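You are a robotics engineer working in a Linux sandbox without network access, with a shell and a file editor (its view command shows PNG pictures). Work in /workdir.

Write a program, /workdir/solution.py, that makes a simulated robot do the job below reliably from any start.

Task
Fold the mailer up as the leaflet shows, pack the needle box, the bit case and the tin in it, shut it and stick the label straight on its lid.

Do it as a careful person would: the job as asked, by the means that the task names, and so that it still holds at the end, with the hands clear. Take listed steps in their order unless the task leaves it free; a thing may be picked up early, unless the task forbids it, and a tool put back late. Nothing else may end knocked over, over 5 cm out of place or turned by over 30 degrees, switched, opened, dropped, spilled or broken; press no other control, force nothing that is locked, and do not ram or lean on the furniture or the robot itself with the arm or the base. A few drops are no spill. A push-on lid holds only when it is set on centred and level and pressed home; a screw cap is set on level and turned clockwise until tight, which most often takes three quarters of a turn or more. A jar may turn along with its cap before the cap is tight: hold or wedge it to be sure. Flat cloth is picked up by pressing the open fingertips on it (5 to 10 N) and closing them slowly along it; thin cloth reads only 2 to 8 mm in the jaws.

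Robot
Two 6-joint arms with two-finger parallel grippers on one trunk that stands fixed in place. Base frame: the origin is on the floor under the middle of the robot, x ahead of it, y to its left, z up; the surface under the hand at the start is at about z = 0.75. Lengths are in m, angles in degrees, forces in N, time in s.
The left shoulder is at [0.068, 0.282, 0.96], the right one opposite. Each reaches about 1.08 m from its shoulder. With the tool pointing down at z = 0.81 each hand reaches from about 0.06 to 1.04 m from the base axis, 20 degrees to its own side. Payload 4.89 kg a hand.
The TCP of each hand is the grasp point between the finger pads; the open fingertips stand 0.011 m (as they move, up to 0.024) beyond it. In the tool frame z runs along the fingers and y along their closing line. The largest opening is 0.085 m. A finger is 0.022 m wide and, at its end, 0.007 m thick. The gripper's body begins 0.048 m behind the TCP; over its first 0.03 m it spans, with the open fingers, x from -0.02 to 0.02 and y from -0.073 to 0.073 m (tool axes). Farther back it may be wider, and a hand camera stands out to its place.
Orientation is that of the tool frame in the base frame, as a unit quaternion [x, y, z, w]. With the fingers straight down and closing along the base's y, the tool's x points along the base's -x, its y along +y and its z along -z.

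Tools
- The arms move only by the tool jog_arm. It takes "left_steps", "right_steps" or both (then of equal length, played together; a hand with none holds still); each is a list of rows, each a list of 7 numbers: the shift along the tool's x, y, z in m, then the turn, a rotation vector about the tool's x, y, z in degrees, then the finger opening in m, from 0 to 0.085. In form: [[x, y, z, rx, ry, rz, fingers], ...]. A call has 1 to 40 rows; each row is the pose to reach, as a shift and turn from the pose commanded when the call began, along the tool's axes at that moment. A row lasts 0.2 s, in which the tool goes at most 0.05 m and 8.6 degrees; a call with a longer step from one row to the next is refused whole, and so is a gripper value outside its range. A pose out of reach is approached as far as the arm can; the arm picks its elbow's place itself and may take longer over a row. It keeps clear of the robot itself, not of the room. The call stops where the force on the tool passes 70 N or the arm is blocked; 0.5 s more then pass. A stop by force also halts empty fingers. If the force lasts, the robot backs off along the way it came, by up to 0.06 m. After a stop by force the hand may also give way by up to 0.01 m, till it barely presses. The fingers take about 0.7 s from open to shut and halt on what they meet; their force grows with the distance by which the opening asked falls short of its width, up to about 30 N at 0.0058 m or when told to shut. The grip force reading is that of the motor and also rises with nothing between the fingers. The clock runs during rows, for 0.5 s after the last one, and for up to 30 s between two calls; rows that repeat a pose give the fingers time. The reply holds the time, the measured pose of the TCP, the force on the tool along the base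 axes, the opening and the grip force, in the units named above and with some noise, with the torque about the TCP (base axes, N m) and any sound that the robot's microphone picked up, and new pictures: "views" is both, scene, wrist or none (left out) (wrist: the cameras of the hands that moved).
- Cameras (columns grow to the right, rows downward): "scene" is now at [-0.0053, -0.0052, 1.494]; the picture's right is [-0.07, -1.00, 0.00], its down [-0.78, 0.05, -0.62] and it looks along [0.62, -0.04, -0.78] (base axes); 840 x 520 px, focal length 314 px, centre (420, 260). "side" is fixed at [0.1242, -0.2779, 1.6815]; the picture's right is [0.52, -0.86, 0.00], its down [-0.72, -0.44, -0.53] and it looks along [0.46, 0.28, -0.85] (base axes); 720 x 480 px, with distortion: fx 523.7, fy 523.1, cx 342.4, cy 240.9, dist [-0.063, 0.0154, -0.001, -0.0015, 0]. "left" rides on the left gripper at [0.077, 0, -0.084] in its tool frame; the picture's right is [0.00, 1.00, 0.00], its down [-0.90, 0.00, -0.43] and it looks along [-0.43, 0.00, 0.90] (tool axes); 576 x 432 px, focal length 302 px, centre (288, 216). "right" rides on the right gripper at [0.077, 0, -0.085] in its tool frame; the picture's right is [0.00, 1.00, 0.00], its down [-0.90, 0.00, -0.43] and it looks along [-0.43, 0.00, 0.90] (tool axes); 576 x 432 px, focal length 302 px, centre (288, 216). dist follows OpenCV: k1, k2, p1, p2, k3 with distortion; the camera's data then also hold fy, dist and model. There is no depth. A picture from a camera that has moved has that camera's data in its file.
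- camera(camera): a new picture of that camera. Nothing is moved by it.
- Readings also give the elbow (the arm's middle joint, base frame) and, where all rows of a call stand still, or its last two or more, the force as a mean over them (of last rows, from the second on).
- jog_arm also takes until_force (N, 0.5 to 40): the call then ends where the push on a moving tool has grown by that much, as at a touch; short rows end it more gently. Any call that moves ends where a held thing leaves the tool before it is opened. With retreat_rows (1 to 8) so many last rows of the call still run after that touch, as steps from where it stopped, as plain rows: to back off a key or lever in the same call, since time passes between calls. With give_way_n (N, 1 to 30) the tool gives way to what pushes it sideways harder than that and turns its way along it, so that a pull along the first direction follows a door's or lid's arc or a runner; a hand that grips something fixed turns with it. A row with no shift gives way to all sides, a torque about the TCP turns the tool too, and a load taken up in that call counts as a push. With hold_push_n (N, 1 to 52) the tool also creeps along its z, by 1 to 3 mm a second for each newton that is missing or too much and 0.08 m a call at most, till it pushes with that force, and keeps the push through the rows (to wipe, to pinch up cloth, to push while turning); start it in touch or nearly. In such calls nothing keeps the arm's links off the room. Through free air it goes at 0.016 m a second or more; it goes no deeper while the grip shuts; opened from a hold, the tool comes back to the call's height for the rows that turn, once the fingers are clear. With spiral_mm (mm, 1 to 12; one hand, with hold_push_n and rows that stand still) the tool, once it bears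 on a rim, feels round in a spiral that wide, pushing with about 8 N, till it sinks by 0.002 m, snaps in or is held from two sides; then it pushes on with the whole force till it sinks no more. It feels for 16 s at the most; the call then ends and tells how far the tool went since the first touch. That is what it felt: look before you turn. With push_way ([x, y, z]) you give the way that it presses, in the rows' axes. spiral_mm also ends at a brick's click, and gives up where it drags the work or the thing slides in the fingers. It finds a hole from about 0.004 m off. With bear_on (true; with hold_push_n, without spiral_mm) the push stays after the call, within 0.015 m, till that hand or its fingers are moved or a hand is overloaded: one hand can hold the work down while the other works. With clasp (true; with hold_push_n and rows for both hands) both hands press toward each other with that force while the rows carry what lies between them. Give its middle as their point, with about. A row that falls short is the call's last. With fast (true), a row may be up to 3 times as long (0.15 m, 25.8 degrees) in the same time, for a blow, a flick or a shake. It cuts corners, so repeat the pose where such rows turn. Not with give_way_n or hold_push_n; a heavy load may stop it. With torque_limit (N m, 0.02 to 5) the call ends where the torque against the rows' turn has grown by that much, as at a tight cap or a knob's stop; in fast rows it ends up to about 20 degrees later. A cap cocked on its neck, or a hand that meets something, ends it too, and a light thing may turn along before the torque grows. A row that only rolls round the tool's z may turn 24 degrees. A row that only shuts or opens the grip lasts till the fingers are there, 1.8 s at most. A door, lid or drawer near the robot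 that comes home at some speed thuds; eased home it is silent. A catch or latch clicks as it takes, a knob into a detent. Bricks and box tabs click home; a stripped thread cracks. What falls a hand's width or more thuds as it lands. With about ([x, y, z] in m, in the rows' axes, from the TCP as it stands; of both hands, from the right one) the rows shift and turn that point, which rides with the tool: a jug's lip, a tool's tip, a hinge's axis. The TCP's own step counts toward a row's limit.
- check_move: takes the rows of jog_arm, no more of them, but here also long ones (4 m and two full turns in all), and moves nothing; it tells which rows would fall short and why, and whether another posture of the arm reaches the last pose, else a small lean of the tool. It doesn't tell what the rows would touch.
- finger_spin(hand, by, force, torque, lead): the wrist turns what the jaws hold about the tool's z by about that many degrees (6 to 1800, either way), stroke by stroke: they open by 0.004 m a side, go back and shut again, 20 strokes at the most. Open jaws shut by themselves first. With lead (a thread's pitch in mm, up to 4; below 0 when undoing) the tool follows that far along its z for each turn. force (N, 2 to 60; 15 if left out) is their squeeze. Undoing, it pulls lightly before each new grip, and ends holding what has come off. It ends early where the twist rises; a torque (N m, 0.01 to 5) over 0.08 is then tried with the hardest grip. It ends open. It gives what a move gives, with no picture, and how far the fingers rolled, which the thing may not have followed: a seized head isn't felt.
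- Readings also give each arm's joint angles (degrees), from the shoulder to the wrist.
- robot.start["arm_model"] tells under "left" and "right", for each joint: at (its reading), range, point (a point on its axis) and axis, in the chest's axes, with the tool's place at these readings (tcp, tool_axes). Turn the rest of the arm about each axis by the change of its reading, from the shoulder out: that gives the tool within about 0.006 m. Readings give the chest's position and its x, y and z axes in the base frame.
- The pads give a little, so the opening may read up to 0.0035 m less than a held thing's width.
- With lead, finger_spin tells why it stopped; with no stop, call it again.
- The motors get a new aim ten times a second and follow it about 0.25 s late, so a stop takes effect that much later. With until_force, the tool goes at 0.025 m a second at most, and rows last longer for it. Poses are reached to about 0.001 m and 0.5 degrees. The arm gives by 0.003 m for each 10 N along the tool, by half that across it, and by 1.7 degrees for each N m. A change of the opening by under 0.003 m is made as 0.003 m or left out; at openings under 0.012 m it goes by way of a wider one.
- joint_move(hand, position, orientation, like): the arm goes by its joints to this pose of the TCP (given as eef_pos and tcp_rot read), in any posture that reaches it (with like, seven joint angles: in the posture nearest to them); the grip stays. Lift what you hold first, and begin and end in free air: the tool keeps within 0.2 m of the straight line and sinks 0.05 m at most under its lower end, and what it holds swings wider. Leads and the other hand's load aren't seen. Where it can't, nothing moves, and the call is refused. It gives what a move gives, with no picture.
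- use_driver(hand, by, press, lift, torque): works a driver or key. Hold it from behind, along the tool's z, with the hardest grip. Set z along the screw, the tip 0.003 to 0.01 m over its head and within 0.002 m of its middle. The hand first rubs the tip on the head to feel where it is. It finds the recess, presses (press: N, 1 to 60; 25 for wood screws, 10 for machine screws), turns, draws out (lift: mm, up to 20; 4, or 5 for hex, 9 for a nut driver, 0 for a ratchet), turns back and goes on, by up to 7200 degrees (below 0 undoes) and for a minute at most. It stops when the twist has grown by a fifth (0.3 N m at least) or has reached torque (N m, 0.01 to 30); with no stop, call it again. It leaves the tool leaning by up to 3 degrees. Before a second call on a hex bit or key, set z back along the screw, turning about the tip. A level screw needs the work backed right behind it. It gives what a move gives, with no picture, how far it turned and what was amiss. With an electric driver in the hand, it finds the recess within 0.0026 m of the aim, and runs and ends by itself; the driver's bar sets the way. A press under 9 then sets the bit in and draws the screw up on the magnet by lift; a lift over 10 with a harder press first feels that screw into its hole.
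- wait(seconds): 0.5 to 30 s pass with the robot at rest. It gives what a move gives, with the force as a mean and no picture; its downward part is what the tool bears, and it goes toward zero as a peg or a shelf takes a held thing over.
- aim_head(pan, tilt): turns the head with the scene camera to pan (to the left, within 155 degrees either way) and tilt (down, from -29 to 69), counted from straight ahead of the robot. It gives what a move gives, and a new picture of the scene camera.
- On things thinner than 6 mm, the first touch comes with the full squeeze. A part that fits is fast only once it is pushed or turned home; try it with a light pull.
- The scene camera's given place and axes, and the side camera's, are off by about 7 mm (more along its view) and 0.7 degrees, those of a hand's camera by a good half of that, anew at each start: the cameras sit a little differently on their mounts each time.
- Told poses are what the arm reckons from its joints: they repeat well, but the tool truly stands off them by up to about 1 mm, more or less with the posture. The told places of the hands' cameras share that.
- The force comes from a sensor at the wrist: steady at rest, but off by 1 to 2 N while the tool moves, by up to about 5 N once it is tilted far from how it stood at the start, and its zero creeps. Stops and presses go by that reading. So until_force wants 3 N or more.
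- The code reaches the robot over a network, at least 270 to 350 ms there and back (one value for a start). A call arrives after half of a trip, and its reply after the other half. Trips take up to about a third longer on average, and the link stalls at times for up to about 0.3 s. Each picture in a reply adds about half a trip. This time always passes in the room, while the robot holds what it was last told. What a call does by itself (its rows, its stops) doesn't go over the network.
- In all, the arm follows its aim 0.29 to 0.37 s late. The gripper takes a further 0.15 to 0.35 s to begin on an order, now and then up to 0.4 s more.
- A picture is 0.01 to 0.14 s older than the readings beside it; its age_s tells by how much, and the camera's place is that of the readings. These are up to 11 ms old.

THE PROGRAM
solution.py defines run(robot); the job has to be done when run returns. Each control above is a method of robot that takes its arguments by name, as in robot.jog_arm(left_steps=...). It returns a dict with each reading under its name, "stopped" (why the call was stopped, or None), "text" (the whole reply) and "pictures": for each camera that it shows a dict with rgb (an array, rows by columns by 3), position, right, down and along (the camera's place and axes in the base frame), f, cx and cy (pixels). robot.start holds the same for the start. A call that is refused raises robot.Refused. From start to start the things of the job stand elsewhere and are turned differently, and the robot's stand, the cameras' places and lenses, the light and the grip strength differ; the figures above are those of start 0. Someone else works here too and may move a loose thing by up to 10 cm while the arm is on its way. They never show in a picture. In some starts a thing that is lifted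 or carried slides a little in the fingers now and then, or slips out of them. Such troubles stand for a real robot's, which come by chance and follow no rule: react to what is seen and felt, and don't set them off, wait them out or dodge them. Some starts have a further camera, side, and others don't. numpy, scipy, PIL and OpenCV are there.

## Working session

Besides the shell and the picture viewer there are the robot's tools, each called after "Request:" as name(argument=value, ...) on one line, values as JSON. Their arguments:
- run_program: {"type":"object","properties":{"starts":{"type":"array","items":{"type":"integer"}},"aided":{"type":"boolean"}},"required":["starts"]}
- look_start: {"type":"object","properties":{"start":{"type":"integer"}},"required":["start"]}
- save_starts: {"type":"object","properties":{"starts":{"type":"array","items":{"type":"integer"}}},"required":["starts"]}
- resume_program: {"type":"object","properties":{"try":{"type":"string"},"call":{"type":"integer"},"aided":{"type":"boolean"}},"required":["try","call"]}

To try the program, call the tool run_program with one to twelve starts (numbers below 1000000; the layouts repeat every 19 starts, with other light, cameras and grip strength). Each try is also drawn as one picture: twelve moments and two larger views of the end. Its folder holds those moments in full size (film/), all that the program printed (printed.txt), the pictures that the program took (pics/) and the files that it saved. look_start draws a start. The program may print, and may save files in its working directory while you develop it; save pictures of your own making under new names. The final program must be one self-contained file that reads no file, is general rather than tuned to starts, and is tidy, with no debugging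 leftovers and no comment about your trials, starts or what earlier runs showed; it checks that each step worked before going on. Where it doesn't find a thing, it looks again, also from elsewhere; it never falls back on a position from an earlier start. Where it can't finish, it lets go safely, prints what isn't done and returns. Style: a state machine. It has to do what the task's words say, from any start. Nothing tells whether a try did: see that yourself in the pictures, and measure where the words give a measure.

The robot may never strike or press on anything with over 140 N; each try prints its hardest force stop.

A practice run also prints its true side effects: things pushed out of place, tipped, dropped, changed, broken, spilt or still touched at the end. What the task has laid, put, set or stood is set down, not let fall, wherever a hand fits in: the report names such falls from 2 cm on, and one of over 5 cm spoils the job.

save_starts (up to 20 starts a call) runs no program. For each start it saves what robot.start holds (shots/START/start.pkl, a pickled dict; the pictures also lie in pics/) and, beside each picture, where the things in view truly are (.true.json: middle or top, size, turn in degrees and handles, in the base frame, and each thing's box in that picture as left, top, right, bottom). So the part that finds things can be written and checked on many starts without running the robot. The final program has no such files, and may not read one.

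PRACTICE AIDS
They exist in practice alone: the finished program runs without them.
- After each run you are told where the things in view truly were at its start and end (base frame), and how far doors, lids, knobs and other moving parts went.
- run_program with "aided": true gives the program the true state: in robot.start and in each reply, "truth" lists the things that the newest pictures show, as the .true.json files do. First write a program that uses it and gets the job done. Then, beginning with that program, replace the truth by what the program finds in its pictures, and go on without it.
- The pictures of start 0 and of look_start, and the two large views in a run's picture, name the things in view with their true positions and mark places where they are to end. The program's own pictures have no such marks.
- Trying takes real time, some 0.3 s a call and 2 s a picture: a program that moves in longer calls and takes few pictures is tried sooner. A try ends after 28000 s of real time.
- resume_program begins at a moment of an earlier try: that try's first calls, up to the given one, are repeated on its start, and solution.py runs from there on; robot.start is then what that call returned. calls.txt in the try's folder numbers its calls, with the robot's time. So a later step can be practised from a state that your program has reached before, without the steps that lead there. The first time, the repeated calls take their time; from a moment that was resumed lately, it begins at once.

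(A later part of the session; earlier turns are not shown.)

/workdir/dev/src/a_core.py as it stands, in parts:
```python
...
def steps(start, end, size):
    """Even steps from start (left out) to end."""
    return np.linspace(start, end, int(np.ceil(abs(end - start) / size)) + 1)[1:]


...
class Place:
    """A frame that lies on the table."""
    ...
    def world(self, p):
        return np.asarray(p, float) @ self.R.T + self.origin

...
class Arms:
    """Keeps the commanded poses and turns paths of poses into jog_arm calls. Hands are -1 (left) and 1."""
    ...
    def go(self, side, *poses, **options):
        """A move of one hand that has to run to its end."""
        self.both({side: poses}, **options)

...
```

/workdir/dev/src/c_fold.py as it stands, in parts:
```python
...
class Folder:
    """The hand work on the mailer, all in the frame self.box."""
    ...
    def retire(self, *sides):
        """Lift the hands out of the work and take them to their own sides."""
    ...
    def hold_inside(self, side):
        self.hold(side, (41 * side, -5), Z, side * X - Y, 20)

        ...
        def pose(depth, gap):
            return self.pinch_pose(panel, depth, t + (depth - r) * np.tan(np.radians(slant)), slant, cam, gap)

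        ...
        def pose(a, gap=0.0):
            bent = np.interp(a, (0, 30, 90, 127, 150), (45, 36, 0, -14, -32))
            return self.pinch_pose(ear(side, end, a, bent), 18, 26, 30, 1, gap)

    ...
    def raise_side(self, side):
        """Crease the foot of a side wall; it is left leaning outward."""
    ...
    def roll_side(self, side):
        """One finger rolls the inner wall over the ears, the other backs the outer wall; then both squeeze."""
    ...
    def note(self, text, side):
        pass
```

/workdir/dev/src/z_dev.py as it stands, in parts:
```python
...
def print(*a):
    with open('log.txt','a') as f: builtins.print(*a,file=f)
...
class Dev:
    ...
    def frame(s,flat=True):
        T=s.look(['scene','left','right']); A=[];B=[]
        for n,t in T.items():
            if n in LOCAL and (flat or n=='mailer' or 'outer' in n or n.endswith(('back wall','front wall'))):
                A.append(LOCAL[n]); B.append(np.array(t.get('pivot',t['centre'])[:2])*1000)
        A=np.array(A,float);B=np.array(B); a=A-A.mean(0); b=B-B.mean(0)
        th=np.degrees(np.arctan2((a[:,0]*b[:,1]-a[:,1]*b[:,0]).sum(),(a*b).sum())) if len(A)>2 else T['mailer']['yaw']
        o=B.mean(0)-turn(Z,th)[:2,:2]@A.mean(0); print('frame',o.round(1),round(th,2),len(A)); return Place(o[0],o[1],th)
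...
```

```bash
cd /workdir && cat dev/src/c_fold.py; cat dev/src/z_dev.py; cat dev/e4.py; cat dev/build.sh
```

```text
# ---------------------------------------------------------------- folding

class Folder:
    """The hand work on the mailer, all in the frame self.box."""

    def __init__(self, arms):
        self.arms, self.box = arms, None

    def rest_pose(self, side):
        return self.box.pose(vec(270 * side, -110, 190), Z, -Y + 0.6 * side * X, self.arms.aim[side].gap)

    def retire(self, *sides):
        """Lift the hands out of the work and take them to their own sides."""
        paths = {}
        for side in sides:
            self.arms.unbear(side)
            height = self.box.local(self.arms.aim[side].p)[2]
            paths[side] = [self.arms.shifted(side, max(0, 135 - height) * Z), self.rest_pose(side)]
        self.arms.both(paths)

    def hold(self, side, spot, up, cam, gap, force=40):
        """Press the mailer to the table with the fingertips."""
        low = CARD + 4 + 11 * np.hypot(*unit(up)[:2])
        self.arms.arrive(side, *[self.box.pose(vec(*spot, z), up, cam, gap) for z in (120, low + 12, low)])
        self.arms.bear(side, force)

    def hold_inside(self, side):
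        self.hold(side, (41 * side, -5), Z, side * X - Y, 20)

    def pinch_pose(self, panel, r, t, slant, cam, gap=0.0):
        """Jaws on both faces of a panel, their tips at (r, t), the hand slanted in its plane."""
        up = cos(slant) * panel.u + sin(slant) * panel.e
        across = cam * (cos(slant) * panel.e - sin(slant) * panel.u)
        return self.box.pose(panel.at(r, t), up, across, gap, max(gap, CARD))

    def push_pose(self, panel, r, t, up, cam):
        """Shut fingertips against the outer face of a panel."""
        R = tool_axes(up, cam)
        reach = 11 * abs(panel.n @ R[:, 0]) + 6.5 * abs(panel.n @ R[:, 1])
        return self.box.pose(panel.at(r, t, -CARD / 2 - reach), up, cam)

    def pry(self, side, panel_at, length, t, cam, top=62):
        """Raise a flat panel by pressing the back of the fingers on its edge and following its arc."""
        arms, flat = self.arms, panel_at(0)

        def against(a, squeeze, floor):
            return self.box.pose(panel_at(a).at(length - squeeze, t, -CARD / 2) + 5.3 * flat.u + floor * Z, Z, cam)

        arms.arrive(side, against(0, -5, 100), against(0, -5, 14), against(0, -5, 3))
        if not arms.touch(side, 9):
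            raise Trouble("no table under the fingers")
        floor = self.box.local(arms.tip(side))[2] - 0.2
        arc = [against(0, s, floor) for s in (-1, 1, 3, 5, 5)]
        arc += [against(a, np.interp(a, (0, 15, 38, top), (5, 6, 6, 2)), floor - np.interp(a, (38, top), (0, 4)))
                for a in (1, 2.5, 4.5, *steps(4.5, top, 3.5))]
        arms.go(side, *arc)
        self.note("pried", side)
        arms.go(side, arms.shifted(side, self.box.R @ (length * 0.7 * flat.u - 8 * Z)))
        self.note("let go", side)

    def seize(self, side, panel, length, r, t, slant, cam):
        """Slip the jaws over a pried panel, which lies somewhat under the given one, and shut them."""
        arms, wide = self.arms, 0.6 * length + 12

        def pose(depth, gap):
            return self.pinch_pose(panel, depth, t + (depth - r) * np.tan(np.radians(slant)), slant, cam, gap)

        arms.arrive(side, pose(length + 22, wide))
        arms.go(side, pose(length - 12, wide), *[pose(length - 12, 12)] * 5, *[pose(d, 12) for d in steps(length - 12, r, 5)],
                pose(r, 0), speed=12)
        if not 1.0 < arms.grip(side, 0) < 6:
            raise Trouble("the panel is not between the jaws")
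        self.note("seized", side)

    def raise_wall(self, side, end):
        """Take a long wall by an ear and fold it far over, so that it springs back to upright."""
        arms = self.arms
        self.hold(-side, (-10 * side, 82 * end), Z - 0.45 * side * X, -side * X, 24)
        self.pry(side, lambda a: ear(side, end, 0, a), EAR, 27, -Y)
        self.seize(side, ear(side, end, 0, 45), EAR, 18, 26, 30, 1)
        self.retire(-side)

        def pose(a, gap=0.0):
            bent = np.interp(a, (0, 30, 90, 127, 150), (45, 36, 0, -14, -32))
            return self.pinch_pose(ear(side, end, a, bent), 18, 26, 30, 1, gap)

        for a0, a1 in ((0, 30), (30, 90), (90, 130), (130, 151)):
            arms.go(side, *map(pose, steps(a0, a1, 6)))
            self.note(f"wall {a1}", side)
        arms.wait(8)
        self.note("waited", side)
        arms.go(side, *map(pose, steps(151, 88, 7)))
        arms.go(side, pose(88, 30), *[pose(88, 30)] * 2)
        arms.go(side, arms.backed(side, 55))
        self.retire(side)
        self.note("wall done", side)

    def fold_ear(self, side, end):
        """Sweep an ear round against its wall with a low fingertip; it springs back to square."""
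        def pose(a):
            up = vec(0.77 * side, 0.3 * end * min(0, cos(a + 20)), 0.62)
            return self.push_pose(ear(side, end, 88, a), 35, 17, up, -Y)

        arms = self.arms
        first = pose(-42)
        arms.arrive(side, first._replace(p=first.p + self.box.R @ vec(50 * side, 0, 70)), first)
        for a0, a1 in ((-42, 45), (45, 100), (100, 140), (140, 168)):
            arms.go(side, *map(pose, steps(a0, a1, 9)))
            self.note(f"ear {a1}", side)
        arms.wait(3)
        arms.go(side, *map(pose, steps(168, 60, 14)))
        arms.go(side, arms.shifted(side, self.box.R @ vec(45 * side, 0, 85)))
        self.note("ear done", side)

    def raise_side(self, side):
        """Crease the foot of a side wall; it is left leaning outward."""
        arms = self.arms
        self.pry(side, lambda a: inner_wall(side, 0, a), INNER, 0, -Y)
        self.seize(side, inner_wall(side, 0, 45), INNER, 38, 0, 0, -1)

        def pose(outer, roll, gap=0.0):
            return self.pinch_pose(inner_wall(side, outer, roll), 38, 0, 0, -1, gap)

        arms.go(side, *[pose(a, np.interp(a, (0, 30, 80), (45, 22, 8))) for a in steps(0, 80, 6)])
        self.note("side up", side)
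        arms.go(side, *[pose(a, np.interp(a, (40, 80), (22, 8))) for a in steps(80, 42, 8)], *[pose(42, 22, 36)] * 3)
        arms.go(side, arms.backed(side, 45))
        self.note("side let go", side)

    def roll_side(self, side):
        """One finger rolls the inner wall over the ears, the other backs the outer wall; then both squeeze."""
        arms = self.arms

        def pose(outer, roll, lean, gap=None, off=0.0):
            panel = inner_wall(side, outer, roll)
            up, across = sin(lean) * side * X + cos(lean) * Z, cos(lean) * side * X - sin(lean) * Z
            finger = panel.at(45, 0, -CARD / 2 - PAD / 2 * abs(panel.n @ across) - off)
            if gap is None:
                gap = (99.8 + np.interp(roll, (90, 125), (6, 0)) - side * finger[0]) / cos(lean) - PAD / 2
            return self.box.pose(finger + (gap + PAD) / 2 * across, up, -Y, gap)

        start = pose(42, 22, 42, 0, 22)
        arms.arrive(side, start._replace(p=start.p + self.box.R @ vec(25 * side, 0, 30)), start)
        path = [pose(a, np.interp(a, (42, 90), (22, 40)), np.interp(a, (42, 90), (42, 22)), np.interp(a, (50, 90), (0, 56)))
                for a in steps(37, 90, 4)]
        arms.go(side, *path)
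        self.note("outer up", side)
        arms.go(side, *[pose(90, b, 20, 60) for b in steps(40, 85, 6)])
        self.note("rolled 85", side)
        for b0, b1 in ((85, 120), (120, 150), (150, 180)):
            arms.go(side, *[pose(90, b, np.interp(b, (100, 170), (20, 0))) for b in steps(b0, b1, 5)])
            self.note(f"rolled {b1}", side)
        width = arms.grip(side, 0)
        self.note("squeezed", side)
        arms.grip(side, 30)
        arms.go(side, arms.shifted(side, 70 * Z))
        self.note("side done", side)
        return width

    def note(self, text, side):
        pass


# ---- dev harness
import builtins
def print(*a):
    with open('log.txt','a') as f: builtins.print(*a,file=f)
LOCAL={'mailer':(0,0),'mailer back wall':(0,54),'mailer front wall':(0,-54),'mailer lid':(0,121.6),'mailer tuck flap':(0,226.8)}
for sd,sg in(('left',-1),('right',1)):
    LOCAL.update({f'mailer {sd} back ear':(95*sg,88.6),f'mailer {sd} front ear':(95*sg,-88.6),f'mailer {sd} outer wall':(98.3*sg,0),f'mailer {sd} wall top':(166.3*sg,0),f'mailer {sd} inner wall':(173.1*sg,0),f'mailer {sd} lid wing':(87*sg,172.8)})
def short(n): return ''.join(w[0] for w in n.split()[1:]).upper()
class Dev:
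    def __init__(s,robot,arms): s.r=robot; s.a=arms; s.cams=[c for c in('scene','side') if c in robot.start['pictures']] or ['scene']; s.T={}; s.prev={}
    def look(s,cams=None):
        T={}
        for c in cams or s.cams:
            T.update({t['name']:t for t in s.r.camera(camera=c).get('truth',[])})
        s.T=T; return T
    def frame(s,flat=True):
        T=s.look(['scene','left','right']); A=[];B=[]
        for n,t in T.items():
            if n in LOCAL and (flat or n=='mailer' or 'outer' in n or n.endswith(('back wall','front wall'))):
                A.append(LOCAL[n]); B.append(np.array(t.get('pivot',t['centre'])[:2])*1000)
        A=np.array(A,float);B=np.array(B); a=A-A.mean(0); b=B-B.mean(0)
        th=np.degrees(np.arctan2((a[:,0]*b[:,1]-a[:,1]*b[:,0]).sum(),(a*b).sum())) if len(A)>2 else T['mailer']['yaw']
        o=B.mean(0)-turn(Z,th)[:2,:2]@A.mean(0); print('frame',o.round(1),round(th,2),len(A)); return Place(o[0],o[1],th)
    def note(s,box,text,side,look=True):
        a=s.a; T=s.look() if look else {t['name']:t for t in a.reply.get('truth',[])}; o=[]
        for n,t in T.items():
            if 'now' in t and abs(t['now']-s.prev.get(n,0))>1.5: o.append(f"{short(n)}={t['now']:.0f}"); s.prev[n]=t['now']
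            elif n=='mailer':
                d=box.local(np.array(t['centre'])*1000)[:2]; y=wrap(t['yaw']-box.yaw)
                if np.abs(d).max()>1.4 or abs(y)>.9 or t['tilt']: o.append(f"M{d.round().astype(int).tolist()}y{y:.0f}t{t['tilt']}")
        snd=[l for l in a.reply['text'].split('\n') if 'sound' in l.lower() or 'click' in l.lower()]
        print(f"[{a.reply['clock']:.0f}] {text} {HAND[side][0]}{box.local(a.tip(side)).round().astype(int).tolist()} F{(a.force(side)@box.R).round().astype(int).tolist()} g{a.opening(side):.0f}".replace(', ',','),*o,*snd)
ITEMS={'needle box':(78,44,18),'bit case':(72,36,17),'tin':(51,51,17)}
def dev_prepare(robot,A,F,D,x=None,y=130):
    T={t['name']:t for t in robot.start['truth']}; F.box=B=D.frame(); x=x or float(np.clip(B.origin[0]-20,470,660))
    W=Place(0,0,0)
    for i,n in enumerate(sorted(ITEMS,key=lambda n:-T[n]['centre'][1])):
        t=T[n]; c=np.array(t['centre'])*1000; yaw=wrap(t['yaw'],180) if n!='tin' else 0; cam=-vec(cos(yaw),sin(yaw),0); w=ITEMS[n][1]
        A.arrive(-1,W.pose((c[0],c[1],90),Z,cam,w+24),W.pose((c[0],c[1],4),Z,cam,w+24,w)); A.grip(-1,0)
        d=(x-40+110*i,y+470)
        A.go(-1,A.shifted(-1,25*Z),W.pose((*d,29),Z,-X,0,w),W.pose((*d,4.5),Z,-X,0,w)); A.grip(-1,w+20); A.go(-1,A.shifted(-1,90*Z))
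    F.box=B=D.frame()
    A.arrive(-1,B.pose((0,0,100),Z,-Y,70),B.pose((0,0,6),Z,-Y,70)); A.touch(-1,8,6)
    z=B.local(A.tip(-1))[2]; mid=Place((B.origin[0]+x)/2,(B.origin[1]+y)/2,B.yaw)
    A.go(-1,*[p.pose((0,0,z-1),Z,-Y,70) for p in(mid,Place(x,y,-90))],speed=20,spin=4); D.note(Place(x,y,-90),'dragged',-1)
    A.move({-1:[A.shifted(-1,30*Z)]}); F.box=Place(x,y,-90); F.retire(-1,1); F.box=D.frame()
def run(robot):
    A=Arms(robot); F=Folder(A); D=Dev(robot,A); F.note=lambda t,s:D.note(F.box,t,s)
    try:
        dev_prepare(robot,A,F,D)
        F.raise_wall(1,-1); F.box=D.frame(False); F.raise_wall(-1,1); F.box=D.frame(False)
        for s in(-1,1):
            F.hold_inside(-s)
            for e in(-1,1): F.fold_ear(s,e)
            if s<0: F.retire(-1,1); F.box=D.frame(False)
        for s in(1,-1):
            if s<0: F.hold_inside(-s)
            F.raise_side(s); F.roll_side(s); F.retire(-1,1); F.box=D.frame(False)
    except Trouble as e: print('TROUBLE',e)
#!/bin/bash
# dev/build.sh experiment.py : parts + harness + experiment
cd /workdir; cat dev/src/[a-y]_*.py dev/src/z_dev.py "$@" > solution.py; python3 -c "import ast;ast.parse(open('solution.py').read())"; date
```

```bash
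cd /workdir && cat runs/011_start15/log.txt; sed -n 185,215p runs/011_start15/calls.txt | cut -c1-220; ls runs/011_start15 runs/011_start15/film; cat dev/dry.py; cat dev/d1.py; cat dev/vis.py; cat dev/lay.py; cat dev/mont.py; cat dev/out.sh
```

```text
frame [632.4 -61.7] -86.46 11
frame [632.4 -61.7] -86.44 10
[50] dragged l[-1,0,2] F[-1,0,2] g70 M[168, 15]y1t0
frame [627. -38.] -88.7 11
[73] pried r[126,-81,41] F[9,-4,11] g0 RFE=58
[76] let go r[158,-81,29] F[0,0,0] g0 RFE=28
[85] seized r[108,-79,14] F[0,0,6] g3 RFE=45
[94] wall 30 r[109,-71,24] F[-1,0,3] g3 M[-1, -1]y1t1 RFE=35 FW=28
[99] wall 90 r[113,-54,28] F[1,2,1] g3 M[-1, -1]y1t1 RFE=-1 FW=88
[102] wall 130 r[112,-41,25] F[1,0,1] g3 M[0, 1]y-0t1 RFE=-16 FW=128
[105] wall 151 r[111,-35,25] F[1,-1,7] g5 M[-1, 4]y-0t1 RFE=-31 FW=145 LFE=-17
[115] waited r[110,-35,24] F[-1,2,3] g3 M[-1, 4]y-0t2 RFE=-33 ROW=2 RBE=2 FW=147 LFE=-26
[127] wall done r[270,-110,189] F[-1,1,0] g30 M[2, 5]y-3t0 RFE=-0 LFE=-12 ROW=0 FW=88
frame [632.  -39.9] -91.79 4
[146] pried l[-126,81,41] F[-8,-1,8] g0 LBE=58
[148] let go l[-158,81,30] F[0,0,0] g0 LBE=27
[160] seized l[-108,79,14] F[0,0,0] g3 LBE=45
[169] wall 30 l[-110,71,25] F[-1,1,0] g3 M[1, 1]y1t1 LBE=36 BW=28
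[174] wall 90 l[-114,53,28] F[-1,1,-1] g3 M[0, -1]y1t1 LBE=-0 BW=88
[177] wall 130 l[-113,40,25] F[0,0,-1] g3 M[0, -2]y-0t1 LBE=-16 BW=129
[180] wall 151 l[-111,36,26] F[0,3,6] g5 M[0, -5]y-0t1 LBE=-31 BW=145 RBE=-18
[190] waited l[-110,35,24] F[1,1,2] g3 M[0, -6]y-1t2 LBE=-33 LOW=2 BW=147 RBE=-27
[202] wall done l[-271,-110,190] F[0,0,0] g30 M[-2, -6]y-2t0
frame [626. -38.] -94.09 3
[217] ear 45 l[-128,-39,19] F[-1,-2,-2] g0 LFE=40 FW=91 BW=86 LBE=-0 RBE=-12
[221] ear 100 l[-95,-18,19] F[-1,0,-2] g0 LFE=96
[224] ear 140 l[-76,-23,19] F[-2,1,-1] g0 LFE=134 FW=86
[227] ear 168 l[-64,-35,19] F[-2,1,-1] g0 LFE=160 FW=77
[235] ear done l[-167,-29,104] F[-1,0,-2] g0 LFE=93
[243] ear 45 l[-128,38,19] F[-1,1,-2] g0 LBE=45 BW=88
[246] ear 100 l[-95,18,20] F[-2,0,-2] g0 LBE=96
[249] ear 140 l[-75,23,20] F[-2,0,-2] g0 LBE=132 BW=84
[252] ear 168 l[-63,34,19] F[-2,-1,-1] g0 M[0, 2]y0t0 LBE=157 BW=78
[262] ear done l[-167,29,105] F[0,0,-2] g0 M[0, 2]y0t0 LBE=91
frame [627.7 -38. ] -93.79 3
[283] ear 45 r[129,-40,20] F[1,-1,1] g0 RFE=42 FW=87
[287] ear 100 r[95,-19,20] F[1,1,1] g0 RFE=95
[290] ear 140 r[76,-24,20] F[2,2,0] g0 RFE=132 FW=84
[292] ear 168 r[63,-35,20] F[1,3,0] g0 RFE=159 FW=78
[301] ear done r[167,-30,104] F[1,1,1] g0 RFE=93
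[309] ear 45 r[125,38,16] F[1,2,1] g0 M[0, 2]y1t0 RBE=48 BW=92
[312] ear 100 r[91,17,16] F[2,0,2] g0 M[0, 2]y1t0 RBE=102
[315] ear 140 r[71,22,16] F[2,0,2] g0 M[0, 2]y1t0 RBE=135 BW=85
[318] ear 168 r[59,34,15] F[2,-2,2] g0 M[0, 2]y1t0 RBE=158 BW=80
[327] ear done r[161,27,102] F[0,0,0] g0 M[0, 2]y1t0 RBE=92
[340] pried r[210,0,58] F[5,-3,5] g0 M[0, 2]y-0t0 RIW=51 RWT=10
[342] let go r[255,-1,48] F[0,1,0] g0 M[0, 2]y-0t0 RIW=23 RWT=-0
TROUBLE stopped in row 12 (left hand): the force on the tool passed its limit at 70 N (the readings are from after the stop); the commanded pose is now the measured one
185 309.2 s jog_arm
186 309.5 s camera
187 310.0 s camera
188 312.5 s jog_arm
189 312.8 s camera
190 313.2 s camera
191 315.4 s jog_arm
192 315.6 s camera
193 316.1 s camera
194 318.0 s jog_arm
195 318.3 s camera
196 318.7 s camera
197 322.7 s wait
198 325.2 s jog_arm
199 326.8 s jog_arm
200 327.1 s camera
201 327.5 s camera
202 330.6 s jog_arm
203 331.9 s jog_arm
204 333.8 s jog_arm
205 339.8 s jog_arm
206 340.1 s camera
207 340.6 s camera
208 342.1 s jog_arm
209 342.4 s camera
210 342.8 s camera
211 345.1 s jog_arm
212 348.3 s jog_arm
runs/011_start15:
calls.txt
film
film.png
log.txt
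pics
printed.txt
solution.py

runs/011_start15/film:
00_0s.png
01_38s.png
02_77s.png
03_115s.png
04_149s.png
05_202s.png
06_224s.png
07_250s.png
08_283s.png
09_302s.png
10_318s.png
11_348s.png
"""Kinematic dry run: fake robot + clearance report."""
import sys,numpy as np
sys.path.insert(0,'/workdir/dev')
from kin import ik,LIM
from scipy.spatial.transform import Rotation as Rot
def tl(g): return np.sqrt(57.5**2-(g/2-5.7)**2)-33
_c={}
def hand_pts(g):
    """(x,y,z,radius,ispad) in tool frame, mm"""
    g=round(g/4)*4
    if g in _c: return _c[g]
    T=tl(g); P=[]; d=55+7*min(1,g/60); sd=(T+48+16-3*g/85)
    for sg in(-1,1):
        for x in(-9,0,9):
            for s in np.arange(2,37,6): P+=[(x,sg*(g/2+2),T-s,2,1),(x,sg*(g/2+6),T-s,2,1)]
        for x in(-8,8):
            for t in np.linspace(0,1,4): P.append((x,sg*(g/2+5+20.5*t),T-36-15*t,5.5,0))
        for x in(-4,4):
            for t in np.linspace(0,1,6): P.append((x,sg*((g/2+25.5)*(1-t)+d*t),(T-51)*(1-t)-(64+14*g/85)*t,6.5,0))
        for x in(-13,13):
            for t in np.linspace(0,1,6): P.append((x,sg*((g/2+7.5)*(1-t)+13*t),(T-44.5)*(1-t)-78*t,6,0))
    for z in(-72,-85,-100,-115,-130):
        for a in np.arange(0,360,30): P.append((31*np.cos(np.radians(a)),31*np.sin(np.radians(a)),z,7,0))
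    for x in(72,96):
        for y in(-14,14):
            for z in(-86,-108): P.append((x,y,z,7,0))
    P.append((55,0,-108,8,0))
    for z in(-150,-175,-200): P.append((0,0,z,40,0))
    _c[g]=np.array(P,float); return _c[g]
def body(h,p,R,g):
    k=ik(h,p/1000,R); H=hand_pts(g); pts=[np.column_stack([H[:,:3]@R.T+p,H[:,3:]])]
    B,E,V,W,n,a,z=[k[x]*(1000 if x in'BEVW' else 1) for x in('B','E','V','W','n','a','z')]
    def cap(A,Bb,r):
        m=int(np.linalg.norm(Bb-A)/25)+2; pts.append(np.column_stack([np.linspace(A,Bb,m),np.full(m,r),np.zeros(m)]))
    cap(W+z*40,W-z*20,42); cap(W,V+134*n-a*20,42); cap(V+134*n,V-15*n,44); cap(E+7*n,V+7*n,42); cap(E-10*n,E+165*n,62); cap(E+138*n,B+138*n,55)
    return k,np.vstack(pts)
def boxdist(P,c,R,half):
    q=np.abs((P[:,:3]-c)@R)-half
    return np.linalg.norm(np.maximum(q,0),axis=1)+np.minimum(q.max(1),0)-P[:,3]
class Fake:
    class Refused(Exception): pass
    def __init__(s,start=None):
        s.st={'left':[np.array([600,330,1040.]),np.diag([-1.,1,-1]),85.],'right':[np.array([600,-330,1060.]),np.diag([-1.,1,-1]),85.]}
        if start:
            for h in s.st: s.st[h]=[np.array(start[h+'_eef_pos'])*1000,Rot.from_quat(start[h+'_tcp_rot']).as_matrix(),85.]
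        s.t=0; s.obst={}; s.worst={}; s.F={'left':0,'right':0}; s.q={}; s.start=s.reply(); s.bod={h:body(h,*v)[1] for h,v in s.st.items()}; s.held=3.0
    def reply(s,stopped=None):
        r={'stopped':stopped,'text':'','clock':round(s.t,1),'pictures':{}}
        for h,(p,R,g) in s.st.items():
            r.update({h+'_eef_pos':(p/1000).tolist(),h+'_tcp_rot':Rot.from_matrix(R).as_quat().tolist(),h+'_finger_gap':max(g,getattr(s,'held',3))/1000,h+'_contact_force':[0,0,s.F[h]],h+'_ft_torque':[0,0,0]})
        return r
    def low(s,k,v):
        if v<s.worst.get(k,(1e9,))[0]: s.worst[k]=(v,s.t)
    def check(s,hs):
        for h in hs:
            k,P=body(h,*s.st[h]); s.bod[h]=P; q=k['q']; c=h[0]
            s.low(c+'reach',812-k['D']*1000); s.low(c+'lim',min((q-LIM[:,0])[[0,1,3,5]].min(),(LIM[:,1]-q)[[0,1,2,3,5]].min())); s.low(c+'sing',min(q[4],180-q[4])-8)
            if h in s.q: s.low(c+'rate',36-np.abs(q-s.q[h]).max())
            s.q[h]=q; N=P[P[:,4]==0]
            s.low(c+'table',(N[:,2]-N[:,3]).min()-750)
            for n,o in s.obst.items(): s.low(c+':'+n,boxdist(N if n[0]=='.' else P,*o).min())
        A,B=s.bod['left'],s.bod['right']
        s.low('arms',(np.linalg.norm(A[:,None,:3]-B[None,:,:3],axis=2)-A[:,None,3]-B[None,:,3]).min()-10)
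    def jog_arm(s,views=None,until_force=None,hold_push_n=None,fast=False,**kw):
        st={h:kw[h+'_steps'] for h in s.st if h+'_steps' in kw}; b={h:list(s.st[h]) for h in st}; n=len(list(st.values())[0]); s.t+=0.85; assert n<=40
        if until_force: n=max(1,n//3)
        for i in range(n):
            for h,rows in st.items():
                r=rows[i]; p=b[h][0]+b[h][1]@np.array(r[:3])*1000; R=b[h][1]@Rot.from_rotvec(np.radians(r[3:6])).as_matrix()
                assert np.linalg.norm(p-s.st[h][0])<=50*(3 if fast else 1) and np.degrees(Rot.from_matrix(R.T@s.st[h][1]).magnitude())<=8.6*(3 if fast else 1) and 0<=r[6]<=.085,(r,i)
                s.st[h]=[p,R,r[6]*1000]; s.F[h]=hold_push_n or 0
            s.t+=0.2; s.check(st)
        return s.reply('touch' if until_force else None)
    def wait(s,seconds): s.t+=seconds+.3; return s.reply()
    def report(s,tag,thr=12):
        w=' '.join(f'{k}={v[0]:.0f}' for k,v in s.worst.items() if v[0]<thr); s.worst={}
        if w: print(f'  [{s.t:.0f}] {tag}: {w}')
def panel_box(box,pn,r0,r1,t0,t1,th=1.5):
    return (box.world(pn.at((r0+r1)/2,(t0+t1)/2)),box.R@np.column_stack([pn.u,pn.e,pn.n]),np.array([(r1-r0)/2,(t1-t0)/2,th]))
import sys; sys.path.insert(0,'dev')
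from dry import *
for f in('a_core','c_fold'): exec(open(f'dev/src/{f}.py').read())
for x,y,yaw in((521,69,-82),(449,74,-94),(626,-102,-77)):
    print('##',x,y); r=Fake(); A=Arms(r); F=Folder(A); F.box=B=Place(x,y,yaw); F.note=lambda t,s:r.report(t,6)
    O=r.obst; O['leaflet']=(B.world((0,420,130)),B.R,vec(300,50,130))
    A.both({s:[F.rest_pose(s)] for s in HAND})
    F.raise_wall(-1); O['.front']=panel_box(B,long_wall(-1,88),0,68,-95,95)
    for s in HAND: O[f'.ear{s}-1']=panel_box(B,ear(s,-1,88,-15),0,49,3,60)
    F.raise_wall(1)
    O['.back']=panel_box(B,long_wall(1,88),0,235,-90,90)
    for s in HAND:
        O[f'.wing{s}']=panel_box(B,wing(s,0),0,58,45,78); O[f'.wingb{s}']=panel_box(B,wing(s,0),0,35,18,87); O[f'.ear{s}1']=panel_box(B,ear(s,1,88,-15),0,49,3,60)
    for s in(-1,1):
        F.hold_inside(-s); r.report('hold',6)
        for e in(-1,1):
            del O[f'.ear{s}{e}']; F.fold_ear(s,e); O[f'.ear{s}{e}']=panel_box(B,ear(s,e,88,90),0,49,3,60)
        if s<0: F.retire(-1,1); r.report('retire',6)
    for s in(1,-1):
        if s<0: F.hold_inside(-s)
        F.raise_side(s); F.roll_side(s); F.retire(-1,1); r.report('retire',6); O[f'.side{s}']=panel_box(B,inner_wall(s,90,180),0,66,-50,50)
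    print(r.t)
import numpy as np, cv2, json
from PIL import Image
def load(f):
    c=json.load(open(f.replace('.png','.json')))
    c={k:(np.array(v) if isinstance(v,list) else v) for k,v in c.items()}
    c['rgb']=np.array(Image.open(f).convert('RGB')); return c
def project(c,P):
    d=np.asarray(P)-c['position']; z=d@c['along']; x=d@c['right']/z; y=d@c['down']/z
    if 'dist' in c:
        k1,k2,p1,p2,k3=c['dist']; r=x*x+y*y; f=1+k1*r+k2*r*r+k3*r**3
        x,y=x*f+2*p1*x*y+p2*(r+2*x*x),y*f+p1*(r+2*y*y)+2*p2*x*y
    return np.stack([c['cx']+c['f']*x,c['cy']+c.get('fy',c['f'])*y],-1)
def rect(c,o,ex,ey,xr,yr,res):
    X,Y=np.meshgrid(np.arange(xr[0],xr[1],res)+res/2,np.arange(yr[1],yr[0],-res)-res/2)
    uv=project(c,o+X[...,None]*ex+Y[...,None]*ey).astype(np.float32)-0.5
    return cv2.remap(c['rgb'],uv[...,0],uv[...,1],cv2.INTER_CUBIC)
import json,glob,numpy as np,cv2
def truth(i):
    T={}
    for f in sorted(glob.glob(f'shots/{i}/**/*.true.json',recursive=True)):
        d=json.load(open(f)); d=d if isinstance(d,list) else d.get('things',d)
        for t in d: T[t['name']]=t
    return T
HALF=[(0,-122.5),(95,-122.5),(120,-119),(144,-105),(144,-57),(166,-56),(166,-51),(242,-48),(242,48),(166,51),(166,56),(144,57),(144,105),(120,119),(95,124),(118,135),(146,168),(146,199),(87,221),(82,270),(62,289.5),(0,289.5)]
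OUT=np.array(HALF+[(-x,y) for x,y in HALF[::-1]],float)
if __name__=='__main__':
    im=np.full((4*260,5*320,3),255,np.uint8); k=0.36
    for i in range(19):
        T=truth(i); m=T['mailer']; a=np.radians(m['yaw']); R=np.array([[np.cos(a),-np.sin(a)],[np.sin(a),np.cos(a)]]); o=np.array(m['centre'][:2])
        c=np.array([160+320*(i%5),150+260*(i//5)]); px=lambda P:np.round(c+np.array(P)*[k,-k]).astype(np.int32)
        cv2.fillPoly(im,[px(OUT)],(140,180,210)); cv2.putText(im,f"{i} x{o[0]:.2f} y{o[1]:.2f} {m['yaw']+90:.0f}",tuple(map(int,c+[-150,100])),0,0.5,(0,0,0))
        for n,col in(('label feeder',(70,70,70)),('label',(200,200,200)),('needle box',(255,0,0)),('bit case',(0,200,220)),('tin',(0,0,255))):
            if n not in T: continue
            t=T[n]; b=np.radians(t['yaw']); Q=np.array([[np.cos(b),-np.sin(b)],[np.sin(b),np.cos(b)]])
            P=(np.array([[1,1],[1,-1],[-1,-1],[-1,1]])*np.array(t['size'][:2])/2)@Q.T+t['centre'][:2]
            cv2.fillPoly(im,[px((P-o)@R*1000)],col)
    cv2.imwrite('/tmp/m.png',im)
import sys
from PIL import Image, ImageDraw
def mont(files,out,cols=3,rot=True,scale=1.0):
    ims=[]
    for f in files:
        im=Image.open(f).convert('RGB')
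        if rot and ('_left' in f or '_right' in f): im=im.rotate(180)
        if scale!=1: im=im.resize((int(im.width*scale),int(im.height*scale)),Image.LANCZOS)
        d=ImageDraw.Draw(im); d.rectangle((0,0,110,12),fill='black'); d.text((2,0),f.split('/')[-1],fill='yellow'); ims.append(im)
    W=max(i.width for i in ims);H=max(i.height for i in ims)
    o=Image.new('RGB',(W*min(cols,len(ims)),H*((len(ims)+cols-1)//cols)))
    for i,im in enumerate(ims): o.paste(im,((i%cols)*W,(i//cols)*H))
    o.save(out)
if __name__=='__main__':
    a=sys.argv[1:]; cols=3; scale=1.0; rot=True
    while a[0].startswith('-'):
        if a[0]=='-c': cols=int(a[1]); a=a[2:]
        elif a[0]=='-s': scale=float(a[1]); a=a[2:]
        elif a[0]=='-n': rot=False; a=a[1:]
    mont(a,'/tmp/m.png',cols,rot,scale)
#!/bin/bash
cd /workdir; date; for d in $(ls -d runs/* | tail -${1:-1}); do echo "#### $d"; cut -c1-${2:-190} $d/log.txt; tail -5 $d/printed.txt; done
```

View /workdir/runs/011_start15/film/11_348s.png

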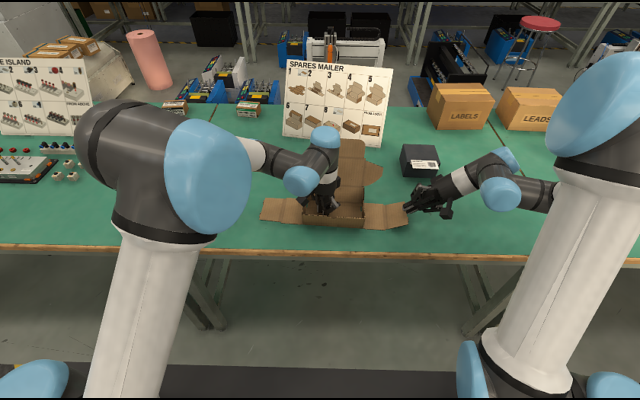

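View /workdir/start0/pics/000_scene.png

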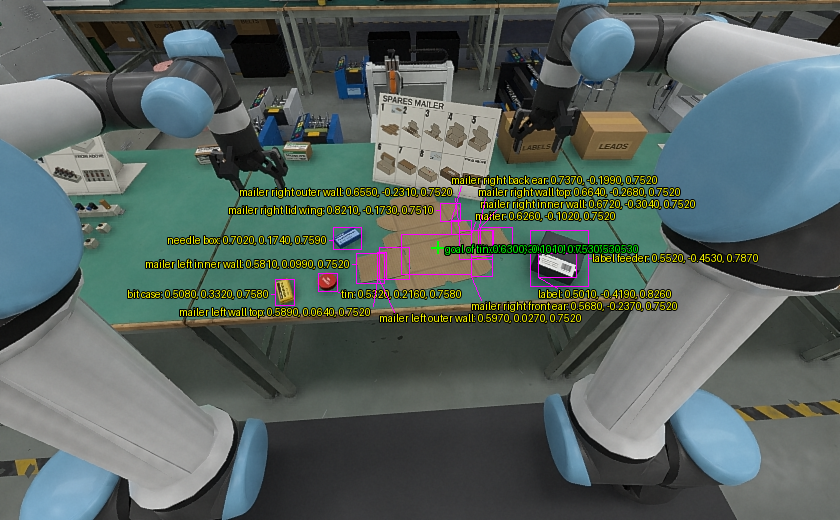

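```bash
cd /workdir && python3 - <<'E'
import re
s=open('dev/src/c_fold.py').read()
s=s.replace('''        arms, wide = self.arms, 0.6 * length + 12
''','''        arms, wide = self.arms, 1.4 * length - 24
''')
s=s.replace('''        arms.go(side, pose(length - 12, wide), *[pose(length - 12, 12)] * 5, *[pose(d, 12) for d in steps(length - 12, r, 5)],
                pose(r, 0), speed=12)
''','''        arms.go(side, pose(length - 12, wide), until_force=10)
        arms.go(side, *[pose(length - 12, 12)] * 5, *[pose(d, 12) for d in steps(length - 12, r, 5)], pose(r, 0), speed=12)
''')
open('dev/src/c_fold.py','w').write(s)
E
cat > dev/e5.py <<'E'
def run(robot):
    A=Arms(robot); F=Folder(A); D=Dev(robot,A); F.note=lambda t,s:D.note(F.box,t,s)
    A.bearing.add(-1); A.aim[1]=A.aim[1]._replace(gap=0); A.aim[-1]=A.aim[-1]._replace(gap=20)
    F.box=Place(625.7+2,-38,-93.8); F.box=Place(*F.box.world((0,2,0))[:2],-93.5)
    try:
        for s in(1,-1):
            if s<0: F.hold_inside(-s)
            F.raise_side(s); F.roll_side(s); F.retire(-1,1); F.box=D.frame(False)
    except Trouble as e: print('TROUBLE',e)
E
dev/build.sh dev/e5.py
```

```text
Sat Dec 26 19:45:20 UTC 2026
```

Request:
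resume_program(try="011_start15", call=199, aided=true)

```text
start 15: the program ran to its end; ended at 415 s after 49 calls; force stops 1, the hardest at 70 N; side effects: sk box is still touched; picture: runs/012_start15/film.png
truly, at the start (base frame, m): mailer middle [0.632, -0.062, 0.752], turned -87.0 degrees; needle box middle [0.61, 0.32, 0.759], turned -118.0 degrees; mailer inside top [0.636, -0.061, 0.753], turned -87.0 degrees; bit case middle [0.772, 0.245, 0.758], turned 95.0 degrees; tin middle [0.741, 0.143, 0.758], turned 146.0 degrees; label middle [0.805, -0.351, 0.826], turned -92.0 degrees; mailer right inner wall middle [0.645, -0.268, 0.752], turned to -0.0 degrees (shut 90.0, open 0.0); mailer right wall top middle [0.643, -0.231, 0.752], turned to -0.0 degrees (shut 90.0, open 0.0); mailer right outer wall middle [0.641, -0.194, 0.752], turned to 0.0 degrees (shut 90.0, open 0.0); mailer right front ear middle [0.553, -0.185, 0.752], turned to 0.0 degrees (shut 90.0, open 0.0); mailer right back ear middle [0.726, -0.175, 0.752], turned to -0.0 degrees (shut 90.0, open 0.0); mailer left inner wall middle [0.62, 0.145, 0.752], turned to -0.0 degrees (shut 90.0, open 0.0); mailer front wall middle [0.545, -0.067, 0.752], turned to -0.0 degrees (shut 90.0, open 0.0); mailer left wall top middle [0.622, 0.108, 0.752], turned to -0.0 degrees (shut 90.0, open 0.0); mailer right lid wing middle [0.813, -0.163, 0.751], turned to 0.0 degrees (shut 90.0, open 0.0); mailer back wall middle [0.72, -0.056, 0.752], turned to 0.0 degrees (shut 90.0, open 0.0)
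truly, at the end (base frame, m): mailer middle [0.633, -0.05, 0.751], turned -94.0 degrees; needle box middle [0.571, 0.6, 0.759], turned -180.0 degrees; mailer inside top [0.637, -0.05, 0.753], turned -94.0 degrees; bit case middle [0.683, 0.601, 0.758], turned 180.0 degrees; tin middle [0.792, 0.601, 0.758], turned 146.0 degrees; label middle [0.805, -0.351, 0.826], turned -92.0 degrees; mailer left inner wall middle [0.646, 0.153, 0.765], turned to 22.7 degrees (shut 90.0, open 0.0); mailer front wall middle [0.572, -0.046, 0.785], turned to 78.9 degrees (shut 90.0, open 0.0); mailer back wall middle [0.693, -0.054, 0.785], turned to 79.9 degrees (shut 90.0, open 0.0); mailer right front ear middle [0.59, -0.144, 0.788], turned to 87.3 degrees (shut 90.0, open 0.0); mailer right back ear middle [0.663, -0.148, 0.788], turned to 88.7 degrees (shut 90.0, open 0.0); mailer right outer wall middle [0.625, -0.173, 0.775], turned to 42.7 degrees (shut 90.0, open 0.0); mailer left wall top middle [0.644, 0.119, 0.752], turned to 0.8 degrees (shut 90.0, open 0.0); mailer right inner wall middle [0.625, -0.173, 0.824], turned to 72.0 degrees (shut 90.0, open 0.0); mailer right wall top middle [0.623, -0.199, 0.801], turned to 28.6 degrees (shut 90.0, open 0.0); mailer lid middle [0.708, -0.055, 0.87], turned to -0.4 degrees (shut 90.0, open 0.0)
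truly, parts that move: mailer right inner wall turns from 90 (shut) to 0 (open) degrees: -0 at the start, -0 to 131.5 on the way, 72 at the end; mailer right wall top turns from 90 (shut) to 0 (open) degrees: -0 at the start, -2.1 to 57.2 on the way, 28.6 at the end; mailer right outer wall turns from 90 (shut) to 0 (open) degrees: 0 at the start, 0 to 91.2 on the way, 42.7 at the end; mailer right front ear turns from 90 (shut) to 0 (open) degrees: 0 at the start, -33.2 to 159 on the way, 87.3 at the end; mailer right back ear turns from 90 (shut) to 0 (open) degrees: -0 at the start, -12.6 to 158.6 on the way, 88.7 at the end; mailer left inner wall turns from 90 (shut) to 0 (open) degrees: -0 at the start, -0 to 50.2 on the way, 22.7 at the end; mailer front wall turns from 90 (shut) to 0 (open) degrees: -0 at the start, -0 to 147.4 on the way, 78.9 at the end; mailer left wall top turns from 90 (shut) to 0 (open) degrees: -0 at the start, -0.6 to 12.1 on the way, 0.8 at the end
```

```bash
cd /workdir && dev/out.sh 1; python3 dev/mont.py -c 3 -s 0.8 runs/012_start15/film/*.png
```

```text
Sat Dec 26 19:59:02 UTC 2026
#### runs/012_start15
[338] pried r[210,0,58] F[3,1,4] g0 RIW=50 LFE=93 LBE=91 FW=78 BW=80 RWT=12 RBE=92
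[340] let go r[255,0,48] F[0,0,0] g0 RIW=22 RWT=-1 RFE=93
[350] seized r[197,0,31] F[-3,2,1] g3 RIW=35 RWT=5 ROW=4
[354] side up r[112,1,112] F[0,1,-12] g3 M[0, 0]y-0t1 RIW=9 RWT=-2 ROW=80
[358] side let go r[189,0,127] F[0,0,0] g36 RIW=18
[364] outer up r[99,0,102] F[1,0,2] g57 RIW=37 RWT=8 ROW=87
[367] rolled 85 r[81,1,70] F[1,-1,2] g61 RWT=14 RIW=68 ROW=91 RBE=96 RFE=95
[370] rolled 120 r[78,0,49] F[0,1,2] g47 RWT=13 RIW=104 RBE=92 RFE=93
[372] rolled 150 r[84,1,36] F[2,1,4] g31 RIW=132 RBE=90 RFE=90
[375] rolled 180 r[93,1,29] F[-3,0,7] g14 RIW=124 RWT=50
[378] squeezed r[96,1,27] F[2,1,5] g9 RWT=57
[381] side done r[94,0,96] F[0,1,0] g30 RIW=72 RWT=29 RFE=87 RBE=89
frame [630.3 -38. ] -93.79 3
[405] pried l[-210,0,58] F[-5,1,4] g0 LIW=50 ROW=42 LWT=12
[406] let go l[-255,0,48] F[-1,1,0] g0 LIW=22 LWT=-1
TROUBLE stopped in row 10 (right hand): the force on the tool passed its limit at 70 N (the readings are from after the stop); the commanded pose is now the measured one
```

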